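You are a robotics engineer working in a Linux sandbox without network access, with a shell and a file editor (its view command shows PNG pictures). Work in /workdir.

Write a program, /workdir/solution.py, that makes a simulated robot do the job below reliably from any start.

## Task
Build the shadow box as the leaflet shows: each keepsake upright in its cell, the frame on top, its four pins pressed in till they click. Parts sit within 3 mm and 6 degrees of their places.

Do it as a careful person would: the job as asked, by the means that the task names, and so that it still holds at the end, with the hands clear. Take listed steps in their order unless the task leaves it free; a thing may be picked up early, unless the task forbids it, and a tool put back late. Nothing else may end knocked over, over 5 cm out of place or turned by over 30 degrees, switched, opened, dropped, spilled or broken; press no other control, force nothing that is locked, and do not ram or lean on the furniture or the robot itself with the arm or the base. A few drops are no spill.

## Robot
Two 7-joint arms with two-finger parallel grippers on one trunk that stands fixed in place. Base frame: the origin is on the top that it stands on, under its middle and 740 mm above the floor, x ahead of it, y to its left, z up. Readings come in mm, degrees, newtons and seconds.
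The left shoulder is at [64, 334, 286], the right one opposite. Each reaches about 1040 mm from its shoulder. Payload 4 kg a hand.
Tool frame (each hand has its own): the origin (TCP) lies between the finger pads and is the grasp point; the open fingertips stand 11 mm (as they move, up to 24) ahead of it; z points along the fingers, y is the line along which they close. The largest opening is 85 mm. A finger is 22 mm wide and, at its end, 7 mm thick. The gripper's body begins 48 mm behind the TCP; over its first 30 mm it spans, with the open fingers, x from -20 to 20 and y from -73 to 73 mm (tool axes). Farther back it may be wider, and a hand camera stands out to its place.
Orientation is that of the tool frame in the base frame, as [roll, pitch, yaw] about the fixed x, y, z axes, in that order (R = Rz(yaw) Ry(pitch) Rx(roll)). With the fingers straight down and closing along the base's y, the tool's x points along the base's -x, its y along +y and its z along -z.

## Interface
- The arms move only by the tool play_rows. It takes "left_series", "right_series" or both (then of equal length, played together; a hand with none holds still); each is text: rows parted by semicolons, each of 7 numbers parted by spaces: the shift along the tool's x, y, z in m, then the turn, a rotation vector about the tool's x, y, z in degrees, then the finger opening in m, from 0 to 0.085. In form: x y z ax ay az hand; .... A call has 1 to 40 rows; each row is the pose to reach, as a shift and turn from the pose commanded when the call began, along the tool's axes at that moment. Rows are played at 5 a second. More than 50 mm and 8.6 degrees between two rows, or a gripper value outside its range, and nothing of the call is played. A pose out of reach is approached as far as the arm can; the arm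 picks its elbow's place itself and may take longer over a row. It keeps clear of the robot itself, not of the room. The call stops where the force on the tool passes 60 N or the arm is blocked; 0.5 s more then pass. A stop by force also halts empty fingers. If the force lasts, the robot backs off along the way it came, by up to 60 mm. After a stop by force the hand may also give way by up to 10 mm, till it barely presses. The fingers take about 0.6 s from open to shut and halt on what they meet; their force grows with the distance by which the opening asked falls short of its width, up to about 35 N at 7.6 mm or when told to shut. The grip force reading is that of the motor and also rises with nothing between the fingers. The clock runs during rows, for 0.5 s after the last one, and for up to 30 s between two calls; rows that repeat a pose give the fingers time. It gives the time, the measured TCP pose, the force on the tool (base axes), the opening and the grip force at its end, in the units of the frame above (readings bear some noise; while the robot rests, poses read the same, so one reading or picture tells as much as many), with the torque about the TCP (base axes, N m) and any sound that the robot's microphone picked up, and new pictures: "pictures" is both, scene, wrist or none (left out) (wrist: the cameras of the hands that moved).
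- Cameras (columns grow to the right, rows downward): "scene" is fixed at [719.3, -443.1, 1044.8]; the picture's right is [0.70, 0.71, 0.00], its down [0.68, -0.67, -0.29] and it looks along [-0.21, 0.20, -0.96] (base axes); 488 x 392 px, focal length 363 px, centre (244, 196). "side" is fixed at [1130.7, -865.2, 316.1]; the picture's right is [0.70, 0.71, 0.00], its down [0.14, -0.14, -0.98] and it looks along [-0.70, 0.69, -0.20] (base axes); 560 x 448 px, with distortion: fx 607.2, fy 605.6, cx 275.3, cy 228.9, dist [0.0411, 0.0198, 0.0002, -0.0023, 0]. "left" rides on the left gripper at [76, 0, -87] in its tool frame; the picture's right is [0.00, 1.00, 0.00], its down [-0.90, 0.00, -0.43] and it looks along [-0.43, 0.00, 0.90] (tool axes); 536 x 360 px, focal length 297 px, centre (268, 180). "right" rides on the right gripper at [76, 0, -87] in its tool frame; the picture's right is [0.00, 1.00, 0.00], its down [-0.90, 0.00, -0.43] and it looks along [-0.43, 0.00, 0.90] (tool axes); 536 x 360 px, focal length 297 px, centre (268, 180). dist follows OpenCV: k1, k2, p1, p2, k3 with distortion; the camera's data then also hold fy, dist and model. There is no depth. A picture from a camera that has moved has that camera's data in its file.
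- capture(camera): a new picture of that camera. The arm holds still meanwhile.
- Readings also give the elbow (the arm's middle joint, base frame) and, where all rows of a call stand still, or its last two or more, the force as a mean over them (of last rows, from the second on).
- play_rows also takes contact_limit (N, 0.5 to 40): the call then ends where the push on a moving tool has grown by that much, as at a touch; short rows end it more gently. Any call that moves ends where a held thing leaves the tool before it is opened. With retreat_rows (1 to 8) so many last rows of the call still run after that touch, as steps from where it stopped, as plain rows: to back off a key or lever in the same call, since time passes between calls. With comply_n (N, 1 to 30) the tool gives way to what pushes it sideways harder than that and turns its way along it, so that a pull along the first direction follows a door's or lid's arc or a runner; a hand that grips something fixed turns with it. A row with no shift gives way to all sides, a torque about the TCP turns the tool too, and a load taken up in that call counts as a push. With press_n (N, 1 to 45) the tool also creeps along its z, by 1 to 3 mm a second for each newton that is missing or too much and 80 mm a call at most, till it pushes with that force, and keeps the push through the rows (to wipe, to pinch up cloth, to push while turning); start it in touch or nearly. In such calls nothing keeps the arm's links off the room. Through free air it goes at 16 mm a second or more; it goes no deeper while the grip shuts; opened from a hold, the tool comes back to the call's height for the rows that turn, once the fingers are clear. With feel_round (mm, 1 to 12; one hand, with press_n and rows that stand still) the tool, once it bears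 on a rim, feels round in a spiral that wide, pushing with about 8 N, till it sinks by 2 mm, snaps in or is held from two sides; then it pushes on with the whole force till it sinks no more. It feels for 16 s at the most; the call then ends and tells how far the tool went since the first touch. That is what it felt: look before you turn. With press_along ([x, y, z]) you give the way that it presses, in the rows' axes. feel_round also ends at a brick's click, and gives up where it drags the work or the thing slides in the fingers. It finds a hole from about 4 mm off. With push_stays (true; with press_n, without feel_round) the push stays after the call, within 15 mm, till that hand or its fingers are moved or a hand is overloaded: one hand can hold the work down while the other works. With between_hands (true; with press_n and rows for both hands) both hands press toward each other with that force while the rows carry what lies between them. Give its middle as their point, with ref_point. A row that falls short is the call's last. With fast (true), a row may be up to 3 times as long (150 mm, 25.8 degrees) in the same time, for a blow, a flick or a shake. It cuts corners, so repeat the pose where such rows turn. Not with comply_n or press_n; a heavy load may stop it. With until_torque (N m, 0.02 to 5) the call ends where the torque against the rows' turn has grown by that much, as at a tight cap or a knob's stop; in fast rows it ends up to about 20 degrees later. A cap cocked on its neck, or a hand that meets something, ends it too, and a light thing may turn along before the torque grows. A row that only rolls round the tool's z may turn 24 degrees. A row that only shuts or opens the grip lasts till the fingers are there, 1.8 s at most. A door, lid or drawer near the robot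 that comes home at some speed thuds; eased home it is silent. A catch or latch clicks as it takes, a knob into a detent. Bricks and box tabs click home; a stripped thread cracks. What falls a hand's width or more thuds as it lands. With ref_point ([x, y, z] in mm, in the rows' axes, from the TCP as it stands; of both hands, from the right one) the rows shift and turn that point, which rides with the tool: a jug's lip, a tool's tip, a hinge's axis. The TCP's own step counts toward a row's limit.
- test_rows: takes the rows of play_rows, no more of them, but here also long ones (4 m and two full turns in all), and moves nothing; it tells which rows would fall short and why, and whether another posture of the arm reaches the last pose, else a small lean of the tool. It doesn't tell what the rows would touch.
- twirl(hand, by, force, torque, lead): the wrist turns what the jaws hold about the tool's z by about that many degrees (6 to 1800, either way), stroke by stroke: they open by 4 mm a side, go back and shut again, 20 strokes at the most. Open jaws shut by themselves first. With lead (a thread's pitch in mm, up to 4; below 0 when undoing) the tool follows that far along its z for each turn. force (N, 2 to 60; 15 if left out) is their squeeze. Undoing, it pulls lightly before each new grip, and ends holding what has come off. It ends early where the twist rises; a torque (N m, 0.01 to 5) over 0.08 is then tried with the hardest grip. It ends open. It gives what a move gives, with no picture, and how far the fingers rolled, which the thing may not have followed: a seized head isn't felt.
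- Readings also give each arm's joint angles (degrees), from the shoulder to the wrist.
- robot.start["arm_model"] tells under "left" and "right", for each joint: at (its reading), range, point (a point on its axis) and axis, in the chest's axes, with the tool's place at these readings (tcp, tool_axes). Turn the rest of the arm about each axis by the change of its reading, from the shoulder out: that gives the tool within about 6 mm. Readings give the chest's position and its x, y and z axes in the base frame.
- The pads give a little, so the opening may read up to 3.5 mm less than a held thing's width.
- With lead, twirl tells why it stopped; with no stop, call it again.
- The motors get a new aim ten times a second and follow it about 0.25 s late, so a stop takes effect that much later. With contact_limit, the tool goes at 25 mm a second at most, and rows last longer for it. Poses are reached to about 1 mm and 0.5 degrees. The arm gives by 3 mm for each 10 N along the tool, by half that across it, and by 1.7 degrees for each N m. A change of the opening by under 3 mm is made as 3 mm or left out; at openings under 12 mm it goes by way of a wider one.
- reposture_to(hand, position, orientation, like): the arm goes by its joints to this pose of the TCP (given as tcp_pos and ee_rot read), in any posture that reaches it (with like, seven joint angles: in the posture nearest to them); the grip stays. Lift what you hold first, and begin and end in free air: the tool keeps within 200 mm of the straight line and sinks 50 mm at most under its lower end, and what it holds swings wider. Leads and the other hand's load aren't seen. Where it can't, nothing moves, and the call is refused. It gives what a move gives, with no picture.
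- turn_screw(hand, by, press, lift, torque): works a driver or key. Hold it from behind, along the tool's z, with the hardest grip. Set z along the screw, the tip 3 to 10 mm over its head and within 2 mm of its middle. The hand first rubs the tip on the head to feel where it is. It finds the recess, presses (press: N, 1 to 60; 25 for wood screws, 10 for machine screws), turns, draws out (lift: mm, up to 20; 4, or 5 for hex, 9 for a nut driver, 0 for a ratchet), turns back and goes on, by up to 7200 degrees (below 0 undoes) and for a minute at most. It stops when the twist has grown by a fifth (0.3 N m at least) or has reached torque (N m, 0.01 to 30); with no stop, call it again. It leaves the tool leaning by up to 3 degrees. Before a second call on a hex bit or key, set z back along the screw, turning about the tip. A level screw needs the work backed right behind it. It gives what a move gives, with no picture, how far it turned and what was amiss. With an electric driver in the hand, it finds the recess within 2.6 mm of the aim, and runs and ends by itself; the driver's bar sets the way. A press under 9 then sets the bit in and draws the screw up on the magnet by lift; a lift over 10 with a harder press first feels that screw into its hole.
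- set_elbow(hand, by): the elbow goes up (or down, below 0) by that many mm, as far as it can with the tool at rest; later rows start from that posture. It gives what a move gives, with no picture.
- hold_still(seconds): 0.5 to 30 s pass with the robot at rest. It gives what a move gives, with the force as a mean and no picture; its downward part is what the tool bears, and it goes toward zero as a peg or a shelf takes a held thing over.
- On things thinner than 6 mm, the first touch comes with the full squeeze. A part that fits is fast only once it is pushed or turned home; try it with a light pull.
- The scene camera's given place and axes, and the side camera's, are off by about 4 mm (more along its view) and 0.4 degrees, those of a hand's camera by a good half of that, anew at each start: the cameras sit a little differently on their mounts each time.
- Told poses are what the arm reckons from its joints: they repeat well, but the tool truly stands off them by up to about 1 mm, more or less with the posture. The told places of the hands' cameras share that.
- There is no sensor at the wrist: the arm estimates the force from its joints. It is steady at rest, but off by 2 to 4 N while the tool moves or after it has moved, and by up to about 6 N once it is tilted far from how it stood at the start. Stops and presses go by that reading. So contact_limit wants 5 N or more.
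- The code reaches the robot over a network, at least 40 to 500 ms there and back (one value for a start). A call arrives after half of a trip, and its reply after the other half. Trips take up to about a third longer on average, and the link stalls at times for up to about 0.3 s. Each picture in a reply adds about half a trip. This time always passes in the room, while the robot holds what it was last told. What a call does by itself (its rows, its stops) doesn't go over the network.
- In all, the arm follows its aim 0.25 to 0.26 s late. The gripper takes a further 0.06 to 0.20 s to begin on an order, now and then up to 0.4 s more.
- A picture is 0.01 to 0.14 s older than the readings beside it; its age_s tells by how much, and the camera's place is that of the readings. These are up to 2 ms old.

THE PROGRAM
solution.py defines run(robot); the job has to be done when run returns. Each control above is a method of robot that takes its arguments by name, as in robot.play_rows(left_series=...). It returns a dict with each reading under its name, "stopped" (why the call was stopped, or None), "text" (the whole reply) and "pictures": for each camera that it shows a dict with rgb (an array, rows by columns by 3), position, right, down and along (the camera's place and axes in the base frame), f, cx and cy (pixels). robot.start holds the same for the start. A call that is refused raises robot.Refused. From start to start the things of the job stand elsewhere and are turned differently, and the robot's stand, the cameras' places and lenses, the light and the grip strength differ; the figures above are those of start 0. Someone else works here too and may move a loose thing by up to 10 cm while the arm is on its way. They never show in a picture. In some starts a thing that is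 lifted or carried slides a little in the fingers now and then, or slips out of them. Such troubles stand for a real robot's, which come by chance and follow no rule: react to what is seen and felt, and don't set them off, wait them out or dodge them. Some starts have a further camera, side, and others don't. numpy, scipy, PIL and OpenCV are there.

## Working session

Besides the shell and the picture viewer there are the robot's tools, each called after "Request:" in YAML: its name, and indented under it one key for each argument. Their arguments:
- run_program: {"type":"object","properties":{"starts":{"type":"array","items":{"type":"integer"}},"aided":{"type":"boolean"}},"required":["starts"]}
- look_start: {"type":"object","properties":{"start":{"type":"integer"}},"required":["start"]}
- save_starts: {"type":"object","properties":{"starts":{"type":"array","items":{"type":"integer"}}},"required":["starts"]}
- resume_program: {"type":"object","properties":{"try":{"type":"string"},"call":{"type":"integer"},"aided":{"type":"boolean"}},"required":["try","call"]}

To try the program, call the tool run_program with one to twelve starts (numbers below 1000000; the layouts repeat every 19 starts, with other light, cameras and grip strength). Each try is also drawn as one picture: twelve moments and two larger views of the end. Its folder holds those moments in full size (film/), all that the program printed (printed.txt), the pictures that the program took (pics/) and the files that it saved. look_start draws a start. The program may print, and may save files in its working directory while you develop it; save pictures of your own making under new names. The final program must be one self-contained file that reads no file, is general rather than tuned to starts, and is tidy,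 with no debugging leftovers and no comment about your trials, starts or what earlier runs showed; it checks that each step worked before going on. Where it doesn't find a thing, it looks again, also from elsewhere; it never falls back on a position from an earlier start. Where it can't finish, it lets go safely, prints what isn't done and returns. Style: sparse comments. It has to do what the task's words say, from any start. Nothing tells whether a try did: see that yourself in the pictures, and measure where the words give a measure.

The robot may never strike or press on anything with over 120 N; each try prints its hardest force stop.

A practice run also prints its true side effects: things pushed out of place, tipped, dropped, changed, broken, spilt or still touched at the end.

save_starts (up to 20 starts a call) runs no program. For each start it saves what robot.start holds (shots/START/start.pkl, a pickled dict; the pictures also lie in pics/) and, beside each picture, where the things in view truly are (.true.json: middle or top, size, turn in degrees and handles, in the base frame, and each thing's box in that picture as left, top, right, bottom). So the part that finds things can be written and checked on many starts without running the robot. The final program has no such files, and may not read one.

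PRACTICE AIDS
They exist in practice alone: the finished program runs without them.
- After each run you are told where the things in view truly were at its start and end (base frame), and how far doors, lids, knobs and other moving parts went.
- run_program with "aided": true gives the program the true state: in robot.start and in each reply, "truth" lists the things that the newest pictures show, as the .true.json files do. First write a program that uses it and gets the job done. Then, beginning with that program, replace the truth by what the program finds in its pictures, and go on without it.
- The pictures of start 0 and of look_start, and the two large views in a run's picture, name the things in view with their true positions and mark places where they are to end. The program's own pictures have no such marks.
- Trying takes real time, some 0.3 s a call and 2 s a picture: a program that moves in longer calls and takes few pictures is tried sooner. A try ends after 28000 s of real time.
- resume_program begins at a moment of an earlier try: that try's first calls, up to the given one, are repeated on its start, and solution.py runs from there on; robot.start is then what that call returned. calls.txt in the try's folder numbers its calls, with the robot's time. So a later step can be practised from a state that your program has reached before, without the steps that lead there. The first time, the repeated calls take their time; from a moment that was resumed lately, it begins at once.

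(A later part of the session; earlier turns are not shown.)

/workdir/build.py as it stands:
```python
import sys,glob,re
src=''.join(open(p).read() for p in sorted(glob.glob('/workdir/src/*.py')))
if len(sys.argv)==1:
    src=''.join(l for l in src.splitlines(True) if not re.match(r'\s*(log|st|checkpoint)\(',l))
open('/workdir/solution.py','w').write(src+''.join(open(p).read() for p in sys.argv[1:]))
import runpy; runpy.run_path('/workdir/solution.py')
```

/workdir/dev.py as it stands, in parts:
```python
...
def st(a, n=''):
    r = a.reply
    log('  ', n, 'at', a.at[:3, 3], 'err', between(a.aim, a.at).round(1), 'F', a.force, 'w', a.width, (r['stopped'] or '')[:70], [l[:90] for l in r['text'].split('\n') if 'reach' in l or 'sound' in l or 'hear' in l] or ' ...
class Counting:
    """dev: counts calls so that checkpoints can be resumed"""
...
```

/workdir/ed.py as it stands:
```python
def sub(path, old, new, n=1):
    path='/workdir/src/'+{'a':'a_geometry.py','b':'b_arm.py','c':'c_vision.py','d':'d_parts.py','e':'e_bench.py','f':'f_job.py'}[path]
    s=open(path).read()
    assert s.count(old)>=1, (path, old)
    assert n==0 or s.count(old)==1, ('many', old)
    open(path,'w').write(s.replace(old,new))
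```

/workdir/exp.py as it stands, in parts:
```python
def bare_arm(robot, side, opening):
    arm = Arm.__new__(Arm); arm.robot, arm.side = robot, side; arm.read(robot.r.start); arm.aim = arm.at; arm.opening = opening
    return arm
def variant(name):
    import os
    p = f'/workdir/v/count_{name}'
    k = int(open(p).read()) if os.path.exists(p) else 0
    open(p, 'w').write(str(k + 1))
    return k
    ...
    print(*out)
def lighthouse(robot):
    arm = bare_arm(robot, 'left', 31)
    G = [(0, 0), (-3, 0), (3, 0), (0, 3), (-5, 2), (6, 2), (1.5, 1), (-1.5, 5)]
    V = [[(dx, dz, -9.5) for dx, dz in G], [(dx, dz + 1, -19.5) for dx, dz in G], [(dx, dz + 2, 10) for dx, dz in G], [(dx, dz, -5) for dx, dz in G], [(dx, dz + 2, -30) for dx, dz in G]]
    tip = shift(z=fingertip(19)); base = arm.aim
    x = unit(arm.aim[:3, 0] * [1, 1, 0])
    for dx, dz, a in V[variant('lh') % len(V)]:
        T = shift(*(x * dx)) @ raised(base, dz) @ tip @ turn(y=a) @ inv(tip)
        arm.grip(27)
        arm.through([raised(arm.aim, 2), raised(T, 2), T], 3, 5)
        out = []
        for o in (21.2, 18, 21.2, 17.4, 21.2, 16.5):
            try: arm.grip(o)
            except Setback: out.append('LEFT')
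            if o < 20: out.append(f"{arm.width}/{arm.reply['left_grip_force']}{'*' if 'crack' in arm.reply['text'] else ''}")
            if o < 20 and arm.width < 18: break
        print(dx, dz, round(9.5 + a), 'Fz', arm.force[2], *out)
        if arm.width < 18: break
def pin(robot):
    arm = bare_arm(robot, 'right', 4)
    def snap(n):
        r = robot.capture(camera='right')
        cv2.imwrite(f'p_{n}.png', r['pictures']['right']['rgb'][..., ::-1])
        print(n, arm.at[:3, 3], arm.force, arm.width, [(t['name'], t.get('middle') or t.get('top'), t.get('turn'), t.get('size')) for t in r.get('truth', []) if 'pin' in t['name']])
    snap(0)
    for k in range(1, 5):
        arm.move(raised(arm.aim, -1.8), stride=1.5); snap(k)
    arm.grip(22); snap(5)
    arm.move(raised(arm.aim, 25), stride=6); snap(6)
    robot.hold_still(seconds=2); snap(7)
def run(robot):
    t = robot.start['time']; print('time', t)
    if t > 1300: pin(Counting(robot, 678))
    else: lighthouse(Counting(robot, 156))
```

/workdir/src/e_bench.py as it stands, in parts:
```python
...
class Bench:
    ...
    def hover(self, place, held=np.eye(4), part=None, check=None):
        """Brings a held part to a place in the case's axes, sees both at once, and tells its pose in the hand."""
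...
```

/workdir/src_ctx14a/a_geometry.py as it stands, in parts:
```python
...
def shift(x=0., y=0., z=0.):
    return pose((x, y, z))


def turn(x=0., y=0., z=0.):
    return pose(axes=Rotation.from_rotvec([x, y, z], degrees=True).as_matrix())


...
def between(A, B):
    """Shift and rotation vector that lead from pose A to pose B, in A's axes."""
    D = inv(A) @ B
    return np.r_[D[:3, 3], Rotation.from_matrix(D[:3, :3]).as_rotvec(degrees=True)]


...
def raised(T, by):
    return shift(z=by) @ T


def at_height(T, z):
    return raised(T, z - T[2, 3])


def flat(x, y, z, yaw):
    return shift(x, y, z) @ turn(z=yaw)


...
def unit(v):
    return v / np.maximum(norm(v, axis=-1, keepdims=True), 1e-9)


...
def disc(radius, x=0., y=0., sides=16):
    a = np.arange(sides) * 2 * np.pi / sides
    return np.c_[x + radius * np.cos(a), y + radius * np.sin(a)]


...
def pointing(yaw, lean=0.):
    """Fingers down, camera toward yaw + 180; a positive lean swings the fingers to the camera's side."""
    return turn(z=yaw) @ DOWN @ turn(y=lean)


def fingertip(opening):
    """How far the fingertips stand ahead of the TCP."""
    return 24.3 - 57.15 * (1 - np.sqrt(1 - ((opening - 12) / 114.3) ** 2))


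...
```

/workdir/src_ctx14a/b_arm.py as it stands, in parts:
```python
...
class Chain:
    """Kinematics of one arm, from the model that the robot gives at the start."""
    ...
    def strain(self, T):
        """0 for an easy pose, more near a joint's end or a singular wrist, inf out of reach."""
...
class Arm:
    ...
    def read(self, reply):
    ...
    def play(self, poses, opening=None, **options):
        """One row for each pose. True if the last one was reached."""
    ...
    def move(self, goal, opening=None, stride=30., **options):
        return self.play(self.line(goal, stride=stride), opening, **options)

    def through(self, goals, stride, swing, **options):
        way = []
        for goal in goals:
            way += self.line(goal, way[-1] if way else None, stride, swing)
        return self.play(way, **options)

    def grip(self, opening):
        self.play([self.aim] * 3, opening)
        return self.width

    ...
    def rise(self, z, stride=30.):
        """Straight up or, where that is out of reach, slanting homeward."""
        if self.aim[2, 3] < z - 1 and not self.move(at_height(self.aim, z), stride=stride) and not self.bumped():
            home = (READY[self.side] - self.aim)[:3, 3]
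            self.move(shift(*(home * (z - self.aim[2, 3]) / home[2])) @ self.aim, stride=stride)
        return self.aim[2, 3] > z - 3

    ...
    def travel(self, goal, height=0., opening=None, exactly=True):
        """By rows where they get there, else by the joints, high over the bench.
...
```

```bash
cd /workdir && for w in 39.50 39 33.30 31 38 30.70 27.10; do echo "width $w: $(grep -h "^  plan .* $w\$" runs/0[6-9]*/log.txt | wc -l)"; done; grep -n "^  plan .* 39\(.50\)\?\$" -A12 runs/0[6-9]*/log.txt | grep -v "#\|case moved\|elbow" | cut -c1-190 | head -60
```

```text
width 39.50: 1
width 39: 3
width 33.30: 42
width 31: 8
width 38: 5
width 30.70: 4
width 27.10: 2
runs/065_start80/log.txt:215:  plan right 3.25 1.00 39
runs/065_start80/log.txt-217-  seen [194.9  37.5   1.2 128.9   1.6] 0.73
runs/065_start80/log.txt-218-  plan right 1.02 0.25 18
runs/065_start80/log.txt-221-  seen [195.1  38.9   1.9 129.2   2.1] 0.93
runs/065_start80/log.txt-222-   gripped at [196.1  40.1  28.6] err [-0.9  0.2 -0.4 -0.2 -0.2 -0.2] F [-0.6 -2.8 -2.1] w 17.80  
runs/065_start80/log.txt-224-  in hand [-0.18  1.81  0.58 -1.62 -4.02  0.46] 0.81 39.00 17.80
runs/065_start80/log.txt-226-   entered at [ 555.9 -269.3   53.1] err [ 0.5 -1.  -0.1 -0.1 -0.   0.2] F [ 0.   0.8 -0.9] w 17.80  
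runs/065_start80/log.txt-227-   down 0, short by 1.4 at [ 556.4 -269.2   35.9] err [ 0.4 -0.6 -1.5 -0.2  0.1  0.2] F [-0.1 -1.2  3.4] w 17.80  
--
runs/088_start99/log.txt:273:  plan right 3.25 1.00 39
runs/088_start99/log.txt-275-  seen [195.3  36.6   1.2 129.8   1.7] 0.76
runs/088_start99/log.txt-276-  plan right 1.00 0.25 18
runs/088_start99/log.txt-279-  seen [195.7  38.4   1.7 129.7   2.6] 0.97
runs/088_start99/log.txt-280-   gripped at [196.2  39.6  28.6] err [-0.4  0.1 -0.7 -0.2 -0.  -0.1] F [-1.3  0.7  1.6] w 18.00  
runs/088_start99/log.txt-282-  in hand [-0.63  1.15  0.17 -3.55 -0.35  1.19] 1.00 48.00 18.00
runs/088_start99/log.txt-284-   entered at [ 562.7 -285.    55.2] err [ 0.5 -0.3 -0.9 -0.1  0.1  0.2] F [ 1.1  0.9 -1.5] w 17.70  
runs/088_start99/log.txt-285-   down 0, short by 0.2 at [ 563.1 -285.6   36.1] err [-0.   0.2 -0.2  0.   0.1  0.1] F [-0.9  1.1 -1.2] w 17.70  
--
runs/093_start116/log.txt:197:  plan left 2.14 1.00 39.50
runs/093_start116/log.txt-199-  seen [ 246.5 -118.5    7.5  -10.8    4.2] 0.85
runs/093_start116/log.txt-200-   gripped at [ 244.8 -118.4   37.2] err [-0.1  0.  -0.1  0.   0.1 -0. ] F [-1.2 -0.3  1.7] w 38.70  
runs/093_start116/log.txt-201-   laid at [ 265.  -186.1   36.7] err [ 0.4  0.   0.4  0.  -0.2  0.2] F [-0.8  0.1  0.9] w 38.70  
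runs/093_start116/log.txt-202-  plan right 0.64 0.25 19
runs/093_start116/log.txt-204-  seen [ 260.2 -188.5    3.6  120.1    3.6] 0.80
runs/093_start116/log.txt-205-   gripped at [ 275.7 -179.4   37. ] err [ 0.4 -0.2 -0.4 -0.  -0.  -0.2] F [ 0.  -0.2  0.5] w 17.90  
runs/093_start116/log.txt-206-SETBACK the lighthouse it was not gripped 
runs/093_start116/log.txt-207-   recover at [ 275.7 -179.4   37. ] err [ 0.4 -0.2 -0.4 -0.  -0.  -0.2] F [ 0.  -0.2  0.5] w 17.90  
runs/093_start116/log.txt-208-STEP the lighthouse 661.20
runs/093_start116/log.txt-209-  located None 0
--
runs/093_start118/log.txt:244:  plan right 3.25 1.00 39
runs/093_start118/log.txt-246-  seen [196.1  37.1   1.7 128.9   1.5] 0.75
runs/093_start118/log.txt-247-  plan right 1.11 0.25 18
runs/093_start118/log.txt-250-  seen [196.   38.4   2.  129.    2.4] 0.96
runs/093_start118/log.txt-251-   gripped at [196.9  38.9  28.8] err [-0.2 -0.2 -0.6  0.1 -0.3 -0.2] F [-1.3  0.4  2.7] w 17.60  
runs/093_start118/log.txt-253-  in hand [-0.58  0.13  0.18 -2.68 -3.04 -0.01] 0.77 36.00 17.60
runs/093_start118/log.txt-255-   entered at [ 558.1 -281.6   54.1] err [ 0.4  0.3 -0.4 -0.  -0.1  0.1] F [ 0.8  1.1 -0.7] w 17.60  
runs/093_start118/log.txt-256-   down 0, short by 1.1 at [ 558.4 -282.1   36.3] err [-0.1  0.6 -0.  -0.  -0.1  0.1] F [-0.2 -0.1  0. ] w 17.60 stopped in row 7 (right hand): the force on the
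```

```bash
cd /workdir && python3 - <<'EOF'
s=open('exp.py').read()
a=s.index('def lighthouse'); b=s.index('def pin(')
s=s[:a]+'''def lighthouse(robot):
    arm = bare_arm(robot, 'left', 31); arm.chain = Chain(robot.start, 'left')
    T = flat(248, -205, 10.5, -3)
    def G(flip, dx, tip, lean): return T @ shift(dx, -0.3, tip) @ pointing(180 + flip) @ turn(y=lean) @ shift(z=-fingertip(39.5))
    flip = min((0, 180), key=lambda f: arm.chain.strain(G(f, 0, 7, 0)) + norm(between(arm.aim, G(f, 0, 7, 0))[3:]) / 900)
    arm.move(raised(arm.aim, 40), 55)
    arm.move(raised(G(flip, 0, 7, 0), 40))
    for dx, tip, lean in [(0, 6, 0), (2, 6, 0), (0, 6, 10), (-2, 7, -10), (0, 6, 20), (1, 6, -20), (0, 4, 0), (0, 8, 0)]:
        P = G(flip, dx, tip, lean)
        arm.grip(50)
        arm.through([raised(P, 2), P], 5, 5)
        out = []
        for o in (41.7, 38.5, 41.7, 37.5, 41.7, 36.5):
            try: arm.grip(o)
            except Setback: out.append('LEFT')
            if o < 40: out.append(f"{arm.width}/{arm.reply['left_grip_force']}{'*' if 'crack' in arm.reply['text'] else ''}")
            if o < 40 and arm.width < 38: break
        print(dx, tip, lean, 'Fz', arm.force[2], *out)
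        if arm.width < 38: break
'''+s[b:]
open('exp.py','w').write(s)
EOF
rm -f v/count_*; python3 build.py dev.py exp.py
```

```text
(no output)
```

Request:
resume_program:
  try: "093_start116"
  call: 156

```text
start 116: the program ran to its end; ended at 329 s after 8 calls; force stops 0; side effects: none; picture: runs/103_start116/film.png
truly, at the start (base frame, mm): keepsake case middle [515.0, -172.0, 18.0], turned -82.0 degrees; lighthouse tile middle [248.0, -205.0, 19.0], turned -3.0 degrees; star tile middle [333.0, -128.0, 17.0], turned 0.0 degrees; boat tile middle [163.0, -282.0, 18.0], turned 3.0 degrees; compass tile middle [116.0, -83.0, 15.0], turned 39.0 degrees; heart tile middle [329.0, -305.0, 18.0], turned -169.0 degrees; bottle tile middle [181.0, 17.0, 10.0], turned -6.0 degrees; house tile middle [247.0, -320.0, 18.0], turned 38.0 degrees; photo tile middle [333.0, -205.0, 17.0], turned -3.0 degrees; spool tile middle [163.0, -205.0, 20.0], turned 0.0 degrees; long divider middle [758.0, -328.0, 17.0], turned 2.0 degrees; short divider middle [755.0, -262.0, 17.0], turned 2.0 degrees; long divider middle [756.0, -295.0, 17.0], turned 2.0 degrees; short divider middle [754.0, -229.0, 17.0], turned 2.0 degrees; glazed frame middle [749.0, -118.0, 20.0], turned 2.0 degrees; corner pin middle [112.0, -220.0, 6.0], turned -160.0 degrees
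truly, at the end (base frame, mm): 
time 316.2
0 6 0 Fz 0.7 38.4/0.2 37.1/0.0
```

Request:
resume_program:
  try: "093_start118"
  call: 678
  aided: true

```text
start 118: the program ran to its end; ended at 1422 s after 15 calls; force stops 0; side effects: none; picture: runs/104_start118/film.png
truly, at the start (base frame, mm): keepsake case middle [494.0, -288.0, 18.0], turned 0.0 degrees; lighthouse tile middle [248.0, -205.0, 19.0], turned -3.0 degrees; star tile middle [503.0, -97.0, 9.0], turned -178.0 degrees; boat tile middle [177.0, -282.0, 18.0], turned 97.0 degrees; compass tile middle [147.0, -110.0, 17.0], turned -112.0 degrees; heart tile middle [342.0, -300.0, 18.0], turned 28.0 degrees; bottle tile middle [195.0, 38.0, 10.0], turned 129.0 degrees; house tile middle [248.0, -282.0, 18.0], turned 1.0 degrees; photo tile middle [333.0, -205.0, 17.0], turned -3.0 degrees; spool tile middle [163.0, -205.0, 20.0], turned 0.0 degrees; long divider middle [736.0, -318.0, 17.0], turned -1.0 degrees; short divider middle [737.0, -252.0, 17.0], turned -1.0 degrees; long divider middle [736.0, -285.0, 17.0], turned -1.0 degrees; short divider middle [737.0, -219.0, 17.0], turned -1.0 degrees; glazed frame middle [740.0, -108.0, 20.0], turned -1.0 degrees; corner pin middle [217.0, -76.0, 15.0], turned 33.0 degrees
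truly, at the end (base frame, mm): keepsake case middle [497.0, -297.0, 18.0], turned 6.0 degrees; lighthouse tile middle [432.0, -254.0, 17.0], turned 6.0 degrees; star tile middle [491.0, -248.0, 15.0], turned 6.0 degrees; boat tile middle [550.0, -240.0, 16.0], turned 6.0 degrees; compass tile middle [437.0, -305.0, 15.0], turned 6.0 degrees; heart tile middle [496.0, -298.0, 16.0], turned 6.0 degrees; bottle tile middle [555.0, -291.0, 16.0], turned 6.0 degrees; house tile middle [444.0, -355.0, 16.0], turned 6.0 degrees; photo tile middle [502.0, -347.0, 15.0], turned 6.0 degrees; spool tile middle [559.0, -341.0, 18.0], turned 5.0 degrees; long divider middle [500.0, -323.0, 19.0], turned 6.0 degrees; short divider middle [526.0, -294.0, 19.0], turned -84.0 degrees; long divider middle [494.0, -272.0, 19.0], turned 6.0 degrees; short divider middle [467.0, -301.0, 19.0], turned -84.0 degrees; glazed frame middle [497.0, -297.0, 41.0], turned 6.0 degrees; corner pin middle [396.0, -226.0, 44.0], turned -77.0 degrees
time 1406.3
0 [ 414.8 -398.8   75.9] [-0.3  0.4  1.4] 12.8 [('corner pin', None, None, [13.0, 13.0, 31.0])]
1 [ 415.  -398.5   75.2] [-0.4  0.6  2.6] 12.8 [('corner pin', None, None, [13.0, 13.0, 31.0])]
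2 [ 415.1 -398.6   74.2] [-1.2  0.1  6.2] 12.8 [('corner pin', None, None, [13.0, 13.0, 31.0])]
3 [ 415.1 -398.6   73.4] [-1.  -0.1  7.9] 12.8 [('corner pin', None, None, [13.0, 13.0, 31.0])]
4 [ 415.1 -398.9   72.9] [-0.1  1.3 10.1] 12.8 [('corner pin', None, None, [13.0, 13.0, 31.0])]
5 [ 415.3 -398.9   72.8] [-1.3 -0.4  1. ] 21.6 [('corner pin', None, None, [13.0, 13.0, 31.0])]
6 [ 414.8 -399.1   93.9] [-1.4 -0.7 -1.8] 21.6 [('corner pin', None, None, [13.0, 13.0, 31.0])]
7 [ 414.8 -399.1   93.9] [-1.4 -0.7 -1.8] 21.6 [('corner pin', None, None, [13.0, 13.0, 31.0])]
```

```bash
cd /workdir && ls runs/104_start118 runs/103_start116; python3 - <<'EOF'
import cv2,numpy as np
ims=[]
for k in (0,2,4,5,6,7):
    im=cv2.imread(f'runs/104_start118/p_{k}.png')
    y0=190 if k<6 else 220
    ims.append(cv2.resize(im[y0:y0+110,218:318],None,fx=4,fy=4,interpolation=cv2.INTER_CUBIC))
cv2.imwrite('v/a.png',np.vstack([np.hstack(ims[:3]),np.hstack(ims[3:])]))
EOF
```

```text
runs/103_start116:
calls.txt
film
film.png
printed.txt
solution.py
trace.txt

runs/104_start118:
calls.txt
film
film.png
p_0.png
p_1.png
p_2.png
p_3.png
p_4.png
p_5.png
p_6.png
p_7.png
pics
printed.txt
solution.py
trace.txt
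```

View /workdir/v/a.png

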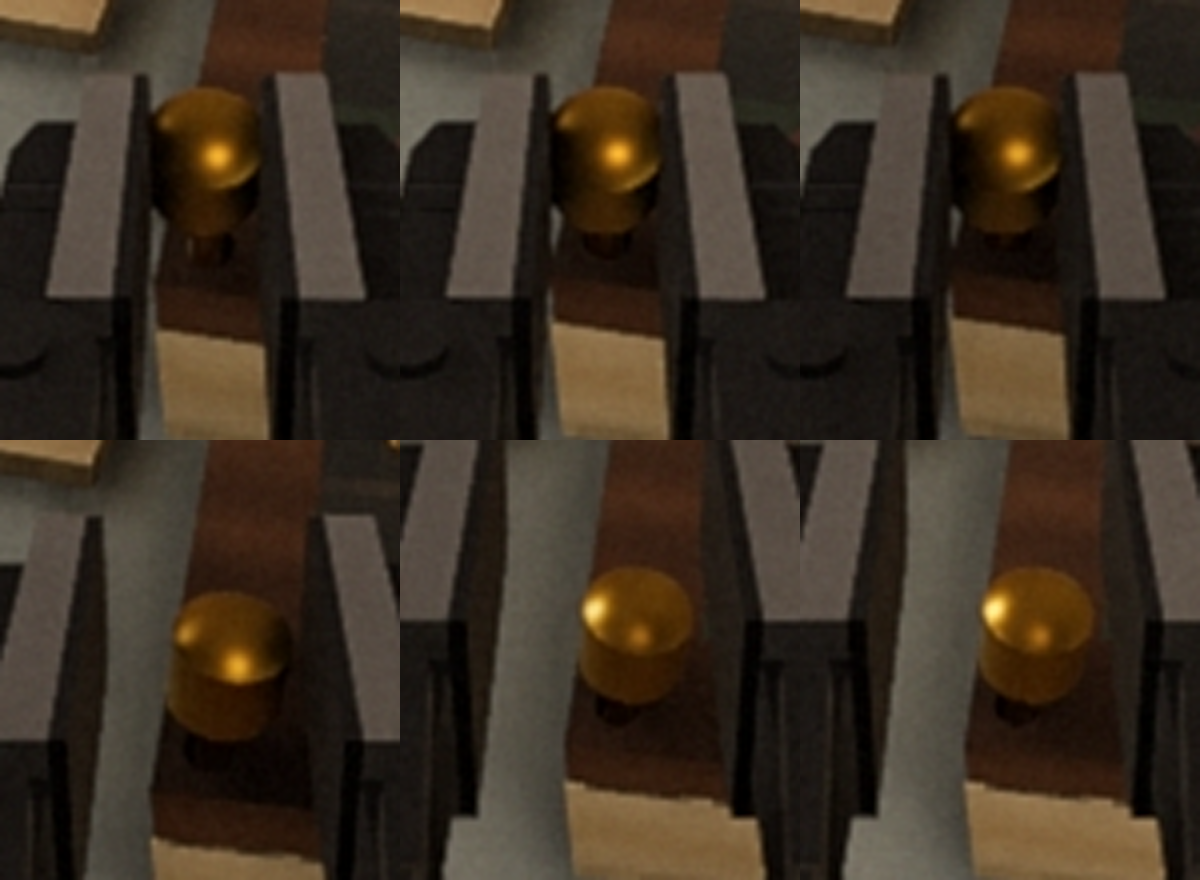

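```bash
cd /workdir && sed -n '/^ *67[89][ :]/p;/^ *68[0-2][ :]/p' runs/093_start118/calls.txt | cut -c1-900; head -3 runs/093_start118/calls.txt | cut -c1-300; grep -h "^   in [0-9]" runs/0{85,88,90,93}*/log.txt | awk '{print int($2+0.5)}' | sort -n | uniq -c
```

```text
678 1406.3 s play_rows
679 1408.1 s play_rows
680 1410.1 s play_rows
681 1411.9 s play_rows
682 1413.5 s play_rows
1 0.9 s play_rows
2 9.7 s reposture_to
3 15.1 s reposture_to
      1 6
      7 7
      6 8
      3 9
     17 10
     82 11
     38 12
     15 13
```

```bash
cd /workdir && python3 - <<'EOF'
s=open('exp.py').read()
a=s.index('def pin('); b=s.index('def run(')
s=s[:a]+'''def pin(robot):
    arm = bare_arm(robot, 'right', 4)
    def snap(n):
        r = robot.capture(camera='right')
        cv2.imwrite(f'p_{n}.png', r['pictures']['right']['rgb'][..., ::-1])
        print(n, arm.at[:3, 3], arm.force, arm.width, 'thud' in arm.reply['text'])
    k = variant('pin')
    arm.move(raised(arm.aim, -7), stride=1.5, contact_limit=12); snap(0)
    if k == 1:
        for r in (1, 2):
            c = arm.aim
            arm.play([shift(x, y) @ c for x, y in disc(r, sides=10)] + [c]); snap(r)
    arm.grip(22); snap(3)
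    arm.rise(arm.aim[2, 3] + 25, 6); snap(4)
    arm.move(at_height(arm.aim, 120), 0); snap(5)
'''+s[b:]
open('exp.py','w').write(s)
EOF
rm -f v/count_*; python3 build.py dev.py exp.py
```

```text
(no output)
```

Request:
resume_program:
  try: "093_start118"
  call: 678

```text
start 118: the program ran to its end; ended at 1416 s after 8 calls; force stops 0; side effects: none; picture: runs/105_start118/film.png
truly, at the start (base frame, mm): keepsake case middle [494.0, -288.0, 18.0], turned 0.0 degrees; lighthouse tile middle [248.0, -205.0, 19.0], turned -3.0 degrees; star tile middle [503.0, -97.0, 9.0], turned -178.0 degrees; boat tile middle [177.0, -282.0, 18.0], turned 97.0 degrees; compass tile middle [147.0, -110.0, 17.0], turned -112.0 degrees; heart tile middle [342.0, -300.0, 18.0], turned 28.0 degrees; bottle tile middle [195.0, 38.0, 10.0], turned 129.0 degrees; house tile middle [248.0, -282.0, 18.0], turned 1.0 degrees; photo tile middle [333.0, -205.0, 17.0], turned -3.0 degrees; spool tile middle [163.0, -205.0, 20.0], turned 0.0 degrees; long divider middle [736.0, -318.0, 17.0], turned -1.0 degrees; short divider middle [737.0, -252.0, 17.0], turned -1.0 degrees; long divider middle [736.0, -285.0, 17.0], turned -1.0 degrees; short divider middle [737.0, -219.0, 17.0], turned -1.0 degrees; glazed frame middle [740.0, -108.0, 20.0], turned -1.0 degrees; corner pin middle [217.0, -76.0, 15.0], turned 33.0 degrees
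truly, at the end (base frame, mm): keepsake case middle [498.0, -291.0, 18.0], turned 3.0 degrees; lighthouse tile middle [436.0, -243.0, 17.0], turned 3.0 degrees; star tile middle [495.0, -240.0, 15.0], turned 3.0 degrees; boat tile middle [553.0, -237.0, 16.0], turned 3.0 degrees; compass tile middle [438.0, -293.0, 15.0], turned 3.0 degrees; heart tile middle [497.0, -290.0, 16.0], turned 3.0 degrees; bottle tile middle [556.0, -288.0, 16.0], turned 3.0 degrees; house tile middle [442.0, -345.0, 16.0], turned 4.0 degrees; photo tile middle [500.0, -341.0, 15.0], turned 2.0 degrees; spool tile middle [559.0, -337.0, 18.0], turned 2.0 degrees; long divider middle [500.0, -316.0, 19.0], turned 3.0 degrees; short divider middle [527.0, -289.0, 19.0], turned -87.0 degrees; long divider middle [496.0, -265.0, 19.0], turned 3.0 degrees; short divider middle [468.0, -292.0, 19.0], turned -87.0 degrees; glazed frame middle [498.0, -291.0, 41.0], turned 4.0 degrees; corner pin middle [401.0, -215.0, 44.0], turned -80.0 degrees
time 1406.3
0 [ 415.2 -398.8   73.2] [-2.  -0.4 10. ] 12.8 False
3 [ 415.2 -398.9   73.3] [-1.1  0.1  1.2] 21.6 False
4 [ 415.  -398.6   94.1] [ 0.  -0.1 -1.2] 21.6 True
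5 [ 414.  -398.7  120.5] [-0.1 -0.4 -0.6] 0.0 False
```

Request:
resume_program:
  try: "093_start118"
  call: 678

```text
start 118: the program ran to its end; ended at 1422 s after 12 calls; force stops 0; side effects: none; picture: runs/106_start118/film.png
truly, at the start (base frame, mm): keepsake case middle [494.0, -288.0, 18.0], turned 0.0 degrees; lighthouse tile middle [248.0, -205.0, 19.0], turned -3.0 degrees; star tile middle [503.0, -97.0, 9.0], turned -178.0 degrees; boat tile middle [177.0, -282.0, 18.0], turned 97.0 degrees; compass tile middle [147.0, -110.0, 17.0], turned -112.0 degrees; heart tile middle [342.0, -300.0, 18.0], turned 28.0 degrees; bottle tile middle [195.0, 38.0, 10.0], turned 129.0 degrees; house tile middle [248.0, -282.0, 18.0], turned 1.0 degrees; photo tile middle [333.0, -205.0, 17.0], turned -3.0 degrees; spool tile middle [163.0, -205.0, 20.0], turned 0.0 degrees; long divider middle [736.0, -318.0, 17.0], turned -1.0 degrees; short divider middle [737.0, -252.0, 17.0], turned -1.0 degrees; long divider middle [736.0, -285.0, 17.0], turned -1.0 degrees; short divider middle [737.0, -219.0, 17.0], turned -1.0 degrees; glazed frame middle [740.0, -108.0, 20.0], turned -1.0 degrees; corner pin middle [217.0, -76.0, 15.0], turned 33.0 degrees
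truly, at the end (base frame, mm): keepsake case middle [497.0, -292.0, 18.0], turned 3.0 degrees; lighthouse tile middle [435.0, -244.0, 17.0], turned 3.0 degrees; star tile middle [494.0, -241.0, 15.0], turned 4.0 degrees; boat tile middle [552.0, -238.0, 16.0], turned 3.0 degrees; compass tile middle [438.0, -294.0, 15.0], turned 3.0 degrees; heart tile middle [497.0, -291.0, 16.0], turned 3.0 degrees; bottle tile middle [556.0, -288.0, 16.0], turned 3.0 degrees; house tile middle [442.0, -346.0, 16.0], turned 4.0 degrees; photo tile middle [500.0, -342.0, 15.0], turned 3.0 degrees; spool tile middle [558.0, -338.0, 18.0], turned 2.0 degrees; long divider middle [499.0, -317.0, 19.0], turned 3.0 degrees; short divider middle [527.0, -290.0, 19.0], turned -86.0 degrees; long divider middle [495.0, -266.0, 19.0], turned 3.0 degrees; short divider middle [468.0, -293.0, 19.0], turned -86.0 degrees; glazed frame middle [497.0, -292.0, 41.0], turned 4.0 degrees; corner pin middle [400.0, -216.0, 44.0], turned -80.0 degrees
time 1406.3
0 [ 415.2 -398.8   73.2] [-2.  -0.4 10. ] 12.8 False
1 [ 415.3 -398.7   72.8] [-1.7 -0.3  8.2] 12.8 False
2 [ 414.8 -399.6   70.7] [-0.3 -1.1  3.5] 12.8 False
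3 [ 414.6 -399.2   69.2] [ 0.2 -0.4  0.5] 21.6 False
4 [ 414.7 -399.1   93.9] [ 0.1  0.2 -0.6] 21.6 False
5 [ 414.7 -399.2  120. ] [-0.3 -0.5 -1.3] 0.0 False
```

```bash
cd /workdir && python3 - <<'EOF'
import cv2,numpy as np
ims=[]
for r,k in ((105,0),(105,3),(105,4),(106,2),(106,3),(106,4)):
    im=cv2.imread(f'runs/{r}_start118/p_{k}.png')
    y0=190 if k<4 else 220
    ims.append(cv2.resize(im[y0:y0+130,208:328],None,fx=3,fy=3,interpolation=cv2.INTER_CUBIC))
cv2.imwrite('v/a.png',np.vstack([np.hstack(ims[:3]),np.hstack(ims[3:])]))
EOF
cut -c1-400 runs/105_start118/trace.txt | sed 's/ q \[[^]]*\]//'
```

```text
678 1406.3 right at [ 414.8 -398.8   75.9] rot [-176.3, -68.9, 99.8] F [-0.3  0.4  1.4] w 12.8 []
679 1408.1 right at [ 415.2 -398.8   73.2] rot [-176.4, -69.3, 100.0] F [-2.  -0.4 10. ] w 12.8 []
681 1410.6 right at [ 415.2 -398.9   73.3] rot [-176.4, -69.4, 100.0] F [-1.1  0.1  1.2] w 21.6 []
683 1412.9 right at [ 415.  -398.6   94.1] rot [-176.2, -68.8, 99.8] F [ 0.  -0.1 -1.2] w 21.6 ['heard: thud']
685 1414.9 right at [ 414.  -398.7  120.5] rot [-176.5, -68.7, 100.1] F [-0.1 -0.4 -0.6] w 0.0 []
```

View /workdir/v/a.png

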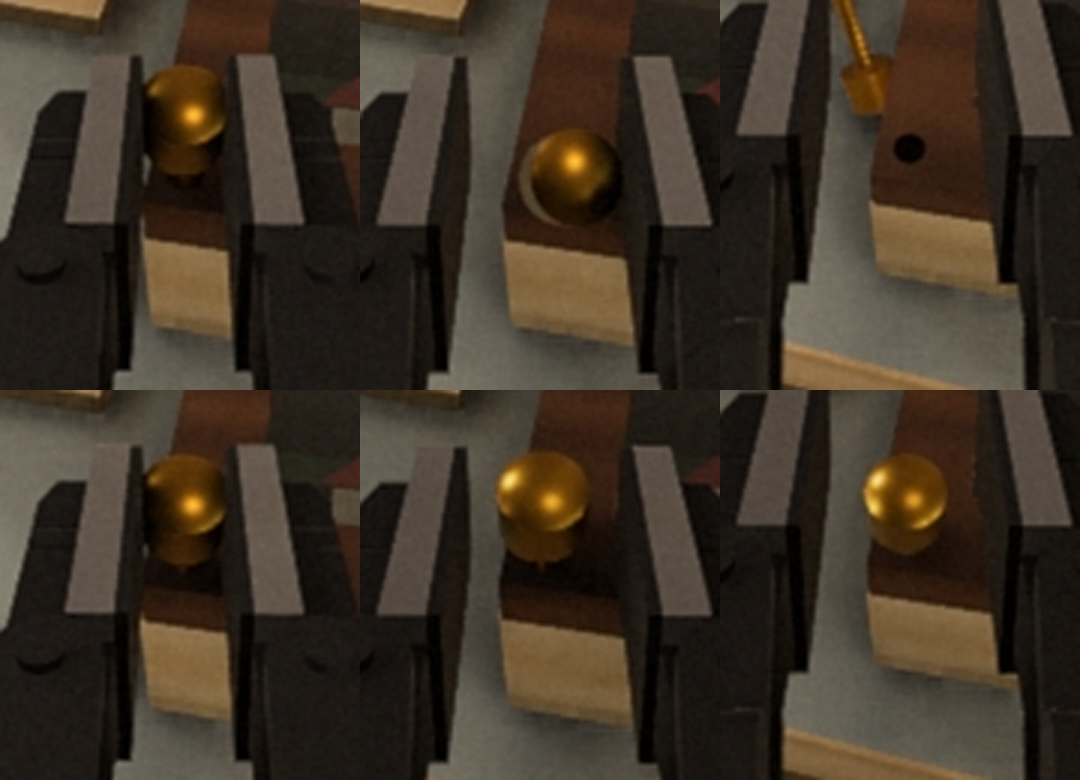

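```bash
cd /workdir && cat > e42.py <<'EOF'
from ed import sub
sub('f', '''                arm.move(raised(T, -13), stride=1.5, contact_limit=12)
                st(arm, 'in %.1f' % (T[2, 3] - arm.at[2, 3]))
                return arm.at[2, 3] < T[2, 3] - 6.5
''', '''                return self.sink_pin(T) > 6.5
''')
sub('f', '''    def press_pin(self, k):''', '''    def sink_pin(self, touching):
        """Pushes the pin in so far that it stands by itself, stirring it off a ledge in the hole. Tells its depth."""
        def depth():
            return touching[2, 3] - arm.at[2, 3]

        arm = self.working
        arm.move(raised(touching, -13), stride=1.5, contact_limit=12)
        st(arm, 'in %.1f' % depth())
        for radius in (1, 2, 2):
            if depth() < 10:
                pushed = raised(touching, -min(depth() + 4, 13))
                arm.play([shift(x, y) @ pushed for x, y in disc(radius, sides=10)] + [pushed] * 2)
                st(arm, 'stirred %.1f' % depth())
        return depth()

    def press_pin(self, k):''')
sub('f', '''        arm.move(at_height(arm.aim, max(arm.aim[2, 3], 120)), 0)
        self.hover(raised(home, 36))
''', '''        arm.rise(120)
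        arm.grip(0)
        self.hover(raised(home, 36))
''')
EOF
python3 e42.py; python3 - <<'EOF'
s=open('exp.py').read()
a=s.index('def lighthouse'); b=s.index('def pin(')
s=s[:a]+'''def lighthouse(robot):
    arm = bare_arm(robot, 'left', 31); arm.chain = Chain(robot.start, 'left')
    T = flat(248, -205, 10.5, -3)
    def snap(n):
        r = robot.capture(camera='left')
        cv2.imwrite(f'p_{n}.png', r['pictures']['left']['rgb'][..., ::-1])
    def G(flip, dx, tip, lean): return T @ shift(dx, -0.3, tip) @ pointing(180 + flip) @ turn(y=lean) @ shift(z=-fingertip(39.5))
    flip = min((0, 180), key=lambda f: arm.chain.strain(G(f, 0, 7, 0)) + norm(between(arm.aim, G(f, 0, 7, 0))[3:]) / 900)
    arm.move(raised(arm.aim, 40), 55)
    arm.move(raised(G(flip, 0, 7, 0), 40))
    P = G(flip, 0, 4, 0)
    arm.through([raised(P, 2), P], 5, 5); snap(0)
    for k, o in enumerate((42.5, 39.3, 42.5, 38.5, 42.5, 37.5, 50)):
        try: arm.grip(o)
        except Setback: print('LEFT')
        print(o, arm.width, arm.reply['left_grip_force'], arm.force, 'crack' in arm.reply['text']); snap(k + 1)
'''+s[b:]
open('exp.py','w').write(s)
EOF
python3 build.py dev.py exp.py
```

```text
(no output)
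```

Request:
resume_program:
  try: "093_start116"
  call: 156

```text
start 116: the program ran to its end; ended at 336 s after 18 calls; force stops 0; side effects: none; picture: runs/107_start116/film.png
truly, at the start (base frame, mm): keepsake case middle [515.0, -172.0, 18.0], turned -82.0 degrees; lighthouse tile middle [248.0, -205.0, 19.0], turned -3.0 degrees; star tile middle [333.0, -128.0, 17.0], turned 0.0 degrees; boat tile middle [163.0, -282.0, 18.0], turned 3.0 degrees; compass tile middle [116.0, -83.0, 15.0], turned 39.0 degrees; heart tile middle [329.0, -305.0, 18.0], turned -169.0 degrees; bottle tile middle [181.0, 17.0, 10.0], turned -6.0 degrees; house tile middle [247.0, -320.0, 18.0], turned 38.0 degrees; photo tile middle [333.0, -205.0, 17.0], turned -3.0 degrees; spool tile middle [163.0, -205.0, 20.0], turned 0.0 degrees; long divider middle [758.0, -328.0, 17.0], turned 2.0 degrees; short divider middle [755.0, -262.0, 17.0], turned 2.0 degrees; long divider middle [756.0, -295.0, 17.0], turned 2.0 degrees; short divider middle [754.0, -229.0, 17.0], turned 2.0 degrees; glazed frame middle [749.0, -118.0, 20.0], turned 2.0 degrees; corner pin middle [112.0, -220.0, 6.0], turned -160.0 degrees
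truly, at the end (base frame, mm): 
time 316.2
42.5 42.2 0.1 [-1.3 -0.6  0.7] False
39.3 39.0 0.0 [-1.2 -0.6  0.7] False
42.5 42.2 0.0 [-1.4 -0.5  0.6] False
38.5 38.4 0.0 [-1.1 -0.5  0.6] False
42.5 42.2 0.0 [-1.3 -0.7  0.6] False
37.5 37.1 0.1 [-1.1 -0.6  0.6] False
50 50.6 0.3 [-1.2 -0.6  0.6] False
```

```bash
cd /workdir && python3 - <<'EOF'
import cv2,numpy as np
ims=[]
for r,k in ((107,0),(107,2),(107,4),(107,6),(107,7)):
    im=cv2.imread(f'runs/{r}_start116/p_{k}.png')
    ims.append(cv2.resize(im[160:330,188:348],None,fx=2,fy=2,interpolation=cv2.INTER_CUBIC))
cv2.imwrite('v/a.png',np.hstack(ims))
EOF
```

```text
(no output)
```

View /workdir/v/a.png

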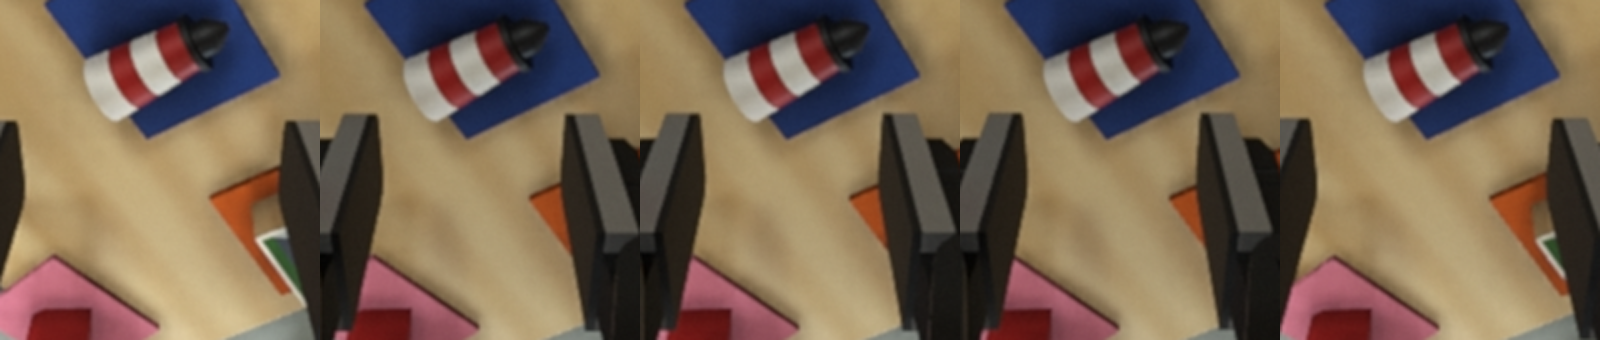

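```bash
cd /workdir && python3 - <<'EOF'
s=open('exp.py').read()
a=s.index('def lighthouse'); b=s.index('def pin(')
s=s[:a]+'''def lighthouse(robot):
    arm = bare_arm(robot, 'left', 31); arm.chain = Chain(robot.start, 'left'); arm.bulky = False
    T = flat(248, -205, 10.5, -3)
    def G(flip, dx, tip, lean): return T @ shift(dx, -0.3, tip) @ pointing(180 + flip) @ turn(y=lean) @ shift(z=-fingertip(39.5))
    print([(f, a, arm.chain.strain(G(f, 0, 7, a))) for f in (0, 180) for a in (-10, 0, 10)], arm.q)
    flip = 180
    arm.move(raised(arm.aim, 40), 55)
    arm.travel(raised(G(flip, 0, 7, 0), 40))
    for dx, tip, lean in [(0, 6, 0), (2, 6, 0), (0, 6, 10), (-2, 7, -10), (0, 6, 20), (1, 6, -20), (0, 4, 0), (0, 8, 0)]:
        P = G(flip, dx, tip, lean)
        arm.grip(50)
        arm.through([raised(P, 2), P], 5, 5)
        out = []
        for o in (41.7, 38.5, 41.7, 37.5, 41.7, 36.5):
            try: arm.grip(o)
            except Setback: out.append('LEFT')
            if o < 40: out.append(f"{arm.width}/{arm.reply['left_grip_force']}{'*' if 'crack' in arm.reply['text'] else ''}")
            if o < 40 and arm.width < 38: break
        print(dx, tip, lean, 'off %.1f' % norm(between(arm.at, P)), 'Fz', arm.force[2], *out)
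        if arm.width < 38: break
'''+s[b:]
open('exp.py','w').write(s)
EOF
python3 build.py dev.py exp.py
```

```text
(no output)
```

Request:
resume_program:
  try: "093_start116"
  call: 156

```text
start 116: the program ran to its end; ended at 340 s after 11 calls; force stops 0; side effects: sb lighthouse is still touched; picture: runs/108_start116/film.png
truly, at the start (base frame, mm): keepsake case middle [515.0, -172.0, 18.0], turned -82.0 degrees; lighthouse tile middle [248.0, -205.0, 19.0], turned -3.0 degrees; star tile middle [333.0, -128.0, 17.0], turned 0.0 degrees; boat tile middle [163.0, -282.0, 18.0], turned 3.0 degrees; compass tile middle [116.0, -83.0, 15.0], turned 39.0 degrees; heart tile middle [329.0, -305.0, 18.0], turned -169.0 degrees; bottle tile middle [181.0, 17.0, 10.0], turned -6.0 degrees; house tile middle [247.0, -320.0, 18.0], turned 38.0 degrees; photo tile middle [333.0, -205.0, 17.0], turned -3.0 degrees; spool tile middle [163.0, -205.0, 20.0], turned 0.0 degrees; long divider middle [758.0, -328.0, 17.0], turned 2.0 degrees; short divider middle [755.0, -262.0, 17.0], turned 2.0 degrees; long divider middle [756.0, -295.0, 17.0], turned 2.0 degrees; short divider middle [754.0, -229.0, 17.0], turned 2.0 degrees; glazed frame middle [749.0, -118.0, 20.0], turned 2.0 degrees; corner pin middle [112.0, -220.0, 6.0], turned -160.0 degrees
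truly, at the end (base frame, mm): 
time 316.2
[(0, -10, 0.0), (0, 0, 0.0), (0, 10, 0.0), (180, -10, 0.0), (180, 0, 0.0), (180, 10, 0.0)] [  82.4   48.8   23.1   90.1  -34.3   39.4 -129. ]
0 6 0 off 0.9 Fz 0.2 38.7/1.7 LEFT 37.8/0.1
```

```bash
cd /workdir && python3 - <<'EOF'
s=open('exp.py').read()
a=s.index('def lighthouse'); b=s.index('def pin(')
s=s[:a]+'''def lighthouse(robot):
    arm = bare_arm(robot, 'left', 31)
    G = [(0, 0, 0), (-3, 0, 0), (3, 0, 0), (0, 4, 0), (-3, 0, -9.5), (0, 1, -19.5), (0, 2, 10), (0, 2, -30), (3, 2, -9.5), (0, 0, -9.5)]
    seq = [(19.6, 16.6), (19.0, 16.0), (22.5, 19.3, 16.3)][variant('lh') % 3]
    tip = shift(z=fingertip(19)); base = arm.aim
    x = unit(arm.aim[:3, 0] * [1, 1, 0])
    for dx, dz, a in G:
        T = shift(*(x * dx)) @ raised(base, dz) @ tip @ turn(y=a) @ inv(tip)
        arm.grip(27)
        arm.through([raised(arm.aim, 2), raised(T, 2), T], 3, 5)
        out = []
        for o in seq:
            try: arm.grip(o)
            except Setback: out.append('LEFT')
            out.append(f"{o}:{arm.width}/{arm.reply['left_grip_force']}{'*' if 'crack' in arm.reply['text'] else ''}")
        print(dx, dz, round(9.5 + a), 'Fz', arm.force[2], *out)
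        if arm.width < 18: break
'''+s[b:]
open('exp.py','w').write(s)
EOF
rm -f v/count_*; python3 build.py dev.py exp.py
```

```text
(no output)
```

Request:
resume_program:
  try: "093_start116"
  call: 156

```text
start 116: the program ran to its end; ended at 342 s after 16 calls; force stops 0; side effects: sb lighthouse is still touched; picture: runs/109_start116/film.png
truly, at the start (base frame, mm): keepsake case middle [515.0, -172.0, 18.0], turned -82.0 degrees; lighthouse tile middle [248.0, -205.0, 19.0], turned -3.0 degrees; star tile middle [333.0, -128.0, 17.0], turned 0.0 degrees; boat tile middle [163.0, -282.0, 18.0], turned 3.0 degrees; compass tile middle [116.0, -83.0, 15.0], turned 39.0 degrees; heart tile middle [329.0, -305.0, 18.0], turned -169.0 degrees; bottle tile middle [181.0, 17.0, 10.0], turned -6.0 degrees; house tile middle [247.0, -320.0, 18.0], turned 38.0 degrees; photo tile middle [333.0, -205.0, 17.0], turned -3.0 degrees; spool tile middle [163.0, -205.0, 20.0], turned 0.0 degrees; long divider middle [758.0, -328.0, 17.0], turned 2.0 degrees; short divider middle [755.0, -262.0, 17.0], turned 2.0 degrees; long divider middle [756.0, -295.0, 17.0], turned 2.0 degrees; short divider middle [754.0, -229.0, 17.0], turned 2.0 degrees; glazed frame middle [749.0, -118.0, 20.0], turned 2.0 degrees; corner pin middle [112.0, -220.0, 6.0], turned -160.0 degrees
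truly, at the end (base frame, mm): 
time 316.2
0 0 10 Fz 3.5 19.6:19.5/0.0 16.6:18.2/6.7
-3 0 10 Fz 3.5 19.6:18.9/2.7 16.6:18.9/7.3
3 0 10 Fz 6.2 19.6:18.2/1.9 16.6:25.6/3.6
0 4 10 Fz 0.9 19.6:19.2/0.0 16.6:17.9/4.0
```

Request:
resume_program:
  try: "093_start116"
  call: 156

```text
start 116: the program ran to its end; ended at 336 s after 12 calls; force stops 0; side effects: sb lighthouse is still touched; picture: runs/110_start116/film.png
truly, at the start (base frame, mm): keepsake case middle [515.0, -172.0, 18.0], turned -82.0 degrees; lighthouse tile middle [248.0, -205.0, 19.0], turned -3.0 degrees; star tile middle [333.0, -128.0, 17.0], turned 0.0 degrees; boat tile middle [163.0, -282.0, 18.0], turned 3.0 degrees; compass tile middle [116.0, -83.0, 15.0], turned 39.0 degrees; heart tile middle [329.0, -305.0, 18.0], turned -169.0 degrees; bottle tile middle [181.0, 17.0, 10.0], turned -6.0 degrees; house tile middle [247.0, -320.0, 18.0], turned 38.0 degrees; photo tile middle [333.0, -205.0, 17.0], turned -3.0 degrees; spool tile middle [163.0, -205.0, 20.0], turned 0.0 degrees; long divider middle [758.0, -328.0, 17.0], turned 2.0 degrees; short divider middle [755.0, -262.0, 17.0], turned 2.0 degrees; long divider middle [756.0, -295.0, 17.0], turned 2.0 degrees; short divider middle [754.0, -229.0, 17.0], turned 2.0 degrees; glazed frame middle [749.0, -118.0, 20.0], turned 2.0 degrees; corner pin middle [112.0, -220.0, 6.0], turned -160.0 degrees
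truly, at the end (base frame, mm): 
time 316.2
0 0 10 Fz 4.8 19.0:19.5/0.0 16.0:18.2/9.3
-3 0 10 Fz 3.2 19.0:18.9/1.9 16.0:18.2/10.5
3 0 10 Fz 6.0 19.0:19.2/0.0 16.0:17.9/7.6
```

```bash
cd /workdir && python3 - <<'EOF'
s=open('exp.py').read()
a=s.index('def lighthouse'); b=s.index('def pin(')
s=s[:a]+'''def series(arm, width, G, seq):
    tip = shift(z=fingertip(width)); base = arm.aim
    x = unit(arm.aim[:3, 0] * [1, 1, 0])
    for dx, dz, a in G:
        T = shift(*(x * dx)) @ raised(base, dz) @ tip @ turn(y=a) @ inv(tip)
        arm.grip(width + 10)
        arm.through([raised(arm.aim, 2), raised(T, 2), T], 3, 5)
        out = []
        for o in seq:
            try: arm.grip(o)
            except Setback: out.append('LEFT')
            out.append(f"{o}:{arm.width}/{arm.reply[arm.side + '_grip_force']}{'*' if 'crack' in arm.reply['text'] else ''}")
        print(dx, dz, a, 'Fz', arm.force[2], *out)
        if arm.width < seq[-1] + 0.8 or '*' in ''.join(out): break
def lighthouse(robot):
    G = [(0, 0, 0), (-3, 0, 0), (0, 4, 0), (-3, 0, -9.5), (0, 1, -19.5), (0, 2, 10), (0, 2, -30), (-2, 2, -9.5), (0, 0, -9.5), (-1.5, 3, 5), (-1.5, 2, -15), (0, 0, 0)]
    series(bare_arm(robot, 'left', 31), 19, G, (19.4, 16.4))
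def spool(robot):
    arm = bare_arm(robot, 'right', 36)
    print(arm.reply['right_ee_rot'], arm.aim[:3, 0])
    G = [(0, 0, 0), (0, -1, 0), (2, 0, 0), (-2, 0, 0), (0, 1, 0), (0, 2, 0), (0, 4, 0), (3, 4, 0), (0, 7, 0), (0, 0, 0)]
    series(arm, 24, G, [(24.6, 21.6), (25.2, 22.2)][variant('sp') % 2])
'''+s[b:]
s=s.replace("    else: lighthouse(","    elif t > 600: spool(Counting(robot, 341))\n    else: lighthouse(")
open('exp.py','w').write(s)
EOF
rm -f v/count_*; python3 build.py dev.py exp.py
```

```text
(no output)
```

Request:
resume_program:
  try: "093_start116"
  call: 156

```text
start 116: the program ran to its end; ended at 367 s after 28 calls; force stops 0; side effects: sb lighthouse is still touched; picture: runs/111_start116/film.png
truly, at the start (base frame, mm): keepsake case middle [515.0, -172.0, 18.0], turned -82.0 degrees; lighthouse tile middle [248.0, -205.0, 19.0], turned -3.0 degrees; star tile middle [333.0, -128.0, 17.0], turned 0.0 degrees; boat tile middle [163.0, -282.0, 18.0], turned 3.0 degrees; compass tile middle [116.0, -83.0, 15.0], turned 39.0 degrees; heart tile middle [329.0, -305.0, 18.0], turned -169.0 degrees; bottle tile middle [181.0, 17.0, 10.0], turned -6.0 degrees; house tile middle [247.0, -320.0, 18.0], turned 38.0 degrees; photo tile middle [333.0, -205.0, 17.0], turned -3.0 degrees; spool tile middle [163.0, -205.0, 20.0], turned 0.0 degrees; long divider middle [758.0, -328.0, 17.0], turned 2.0 degrees; short divider middle [755.0, -262.0, 17.0], turned 2.0 degrees; long divider middle [756.0, -295.0, 17.0], turned 2.0 degrees; short divider middle [754.0, -229.0, 17.0], turned 2.0 degrees; glazed frame middle [749.0, -118.0, 20.0], turned 2.0 degrees; corner pin middle [112.0, -220.0, 6.0], turned -160.0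 degrees
truly, at the end (base frame, mm): 
time 316.2
0 0 0 Fz 2.9 19.4:18.2/3.5 16.4:18.2/6.8
-3 0 0 Fz 4.3 19.4:19.5/0.0 16.4:18.2/7.1
0 4 0 Fz -0.3 19.4:19.5/0.0 16.4:18.2/8.1
-3 0 -9.5 Fz 4.4 19.4:19.2/1.3 16.4:18.2/9.1
0 1 -19.5 Fz 5.7 19.4:19.2/0.4 16.4:17.9/7.9
0 2 10 Fz -0.6 19.4:19.5/0.1 16.4:18.2/7.8
0 2 -30 Fz 6.6 19.4:19.2/1.4 16.4:16.6/4.7
```

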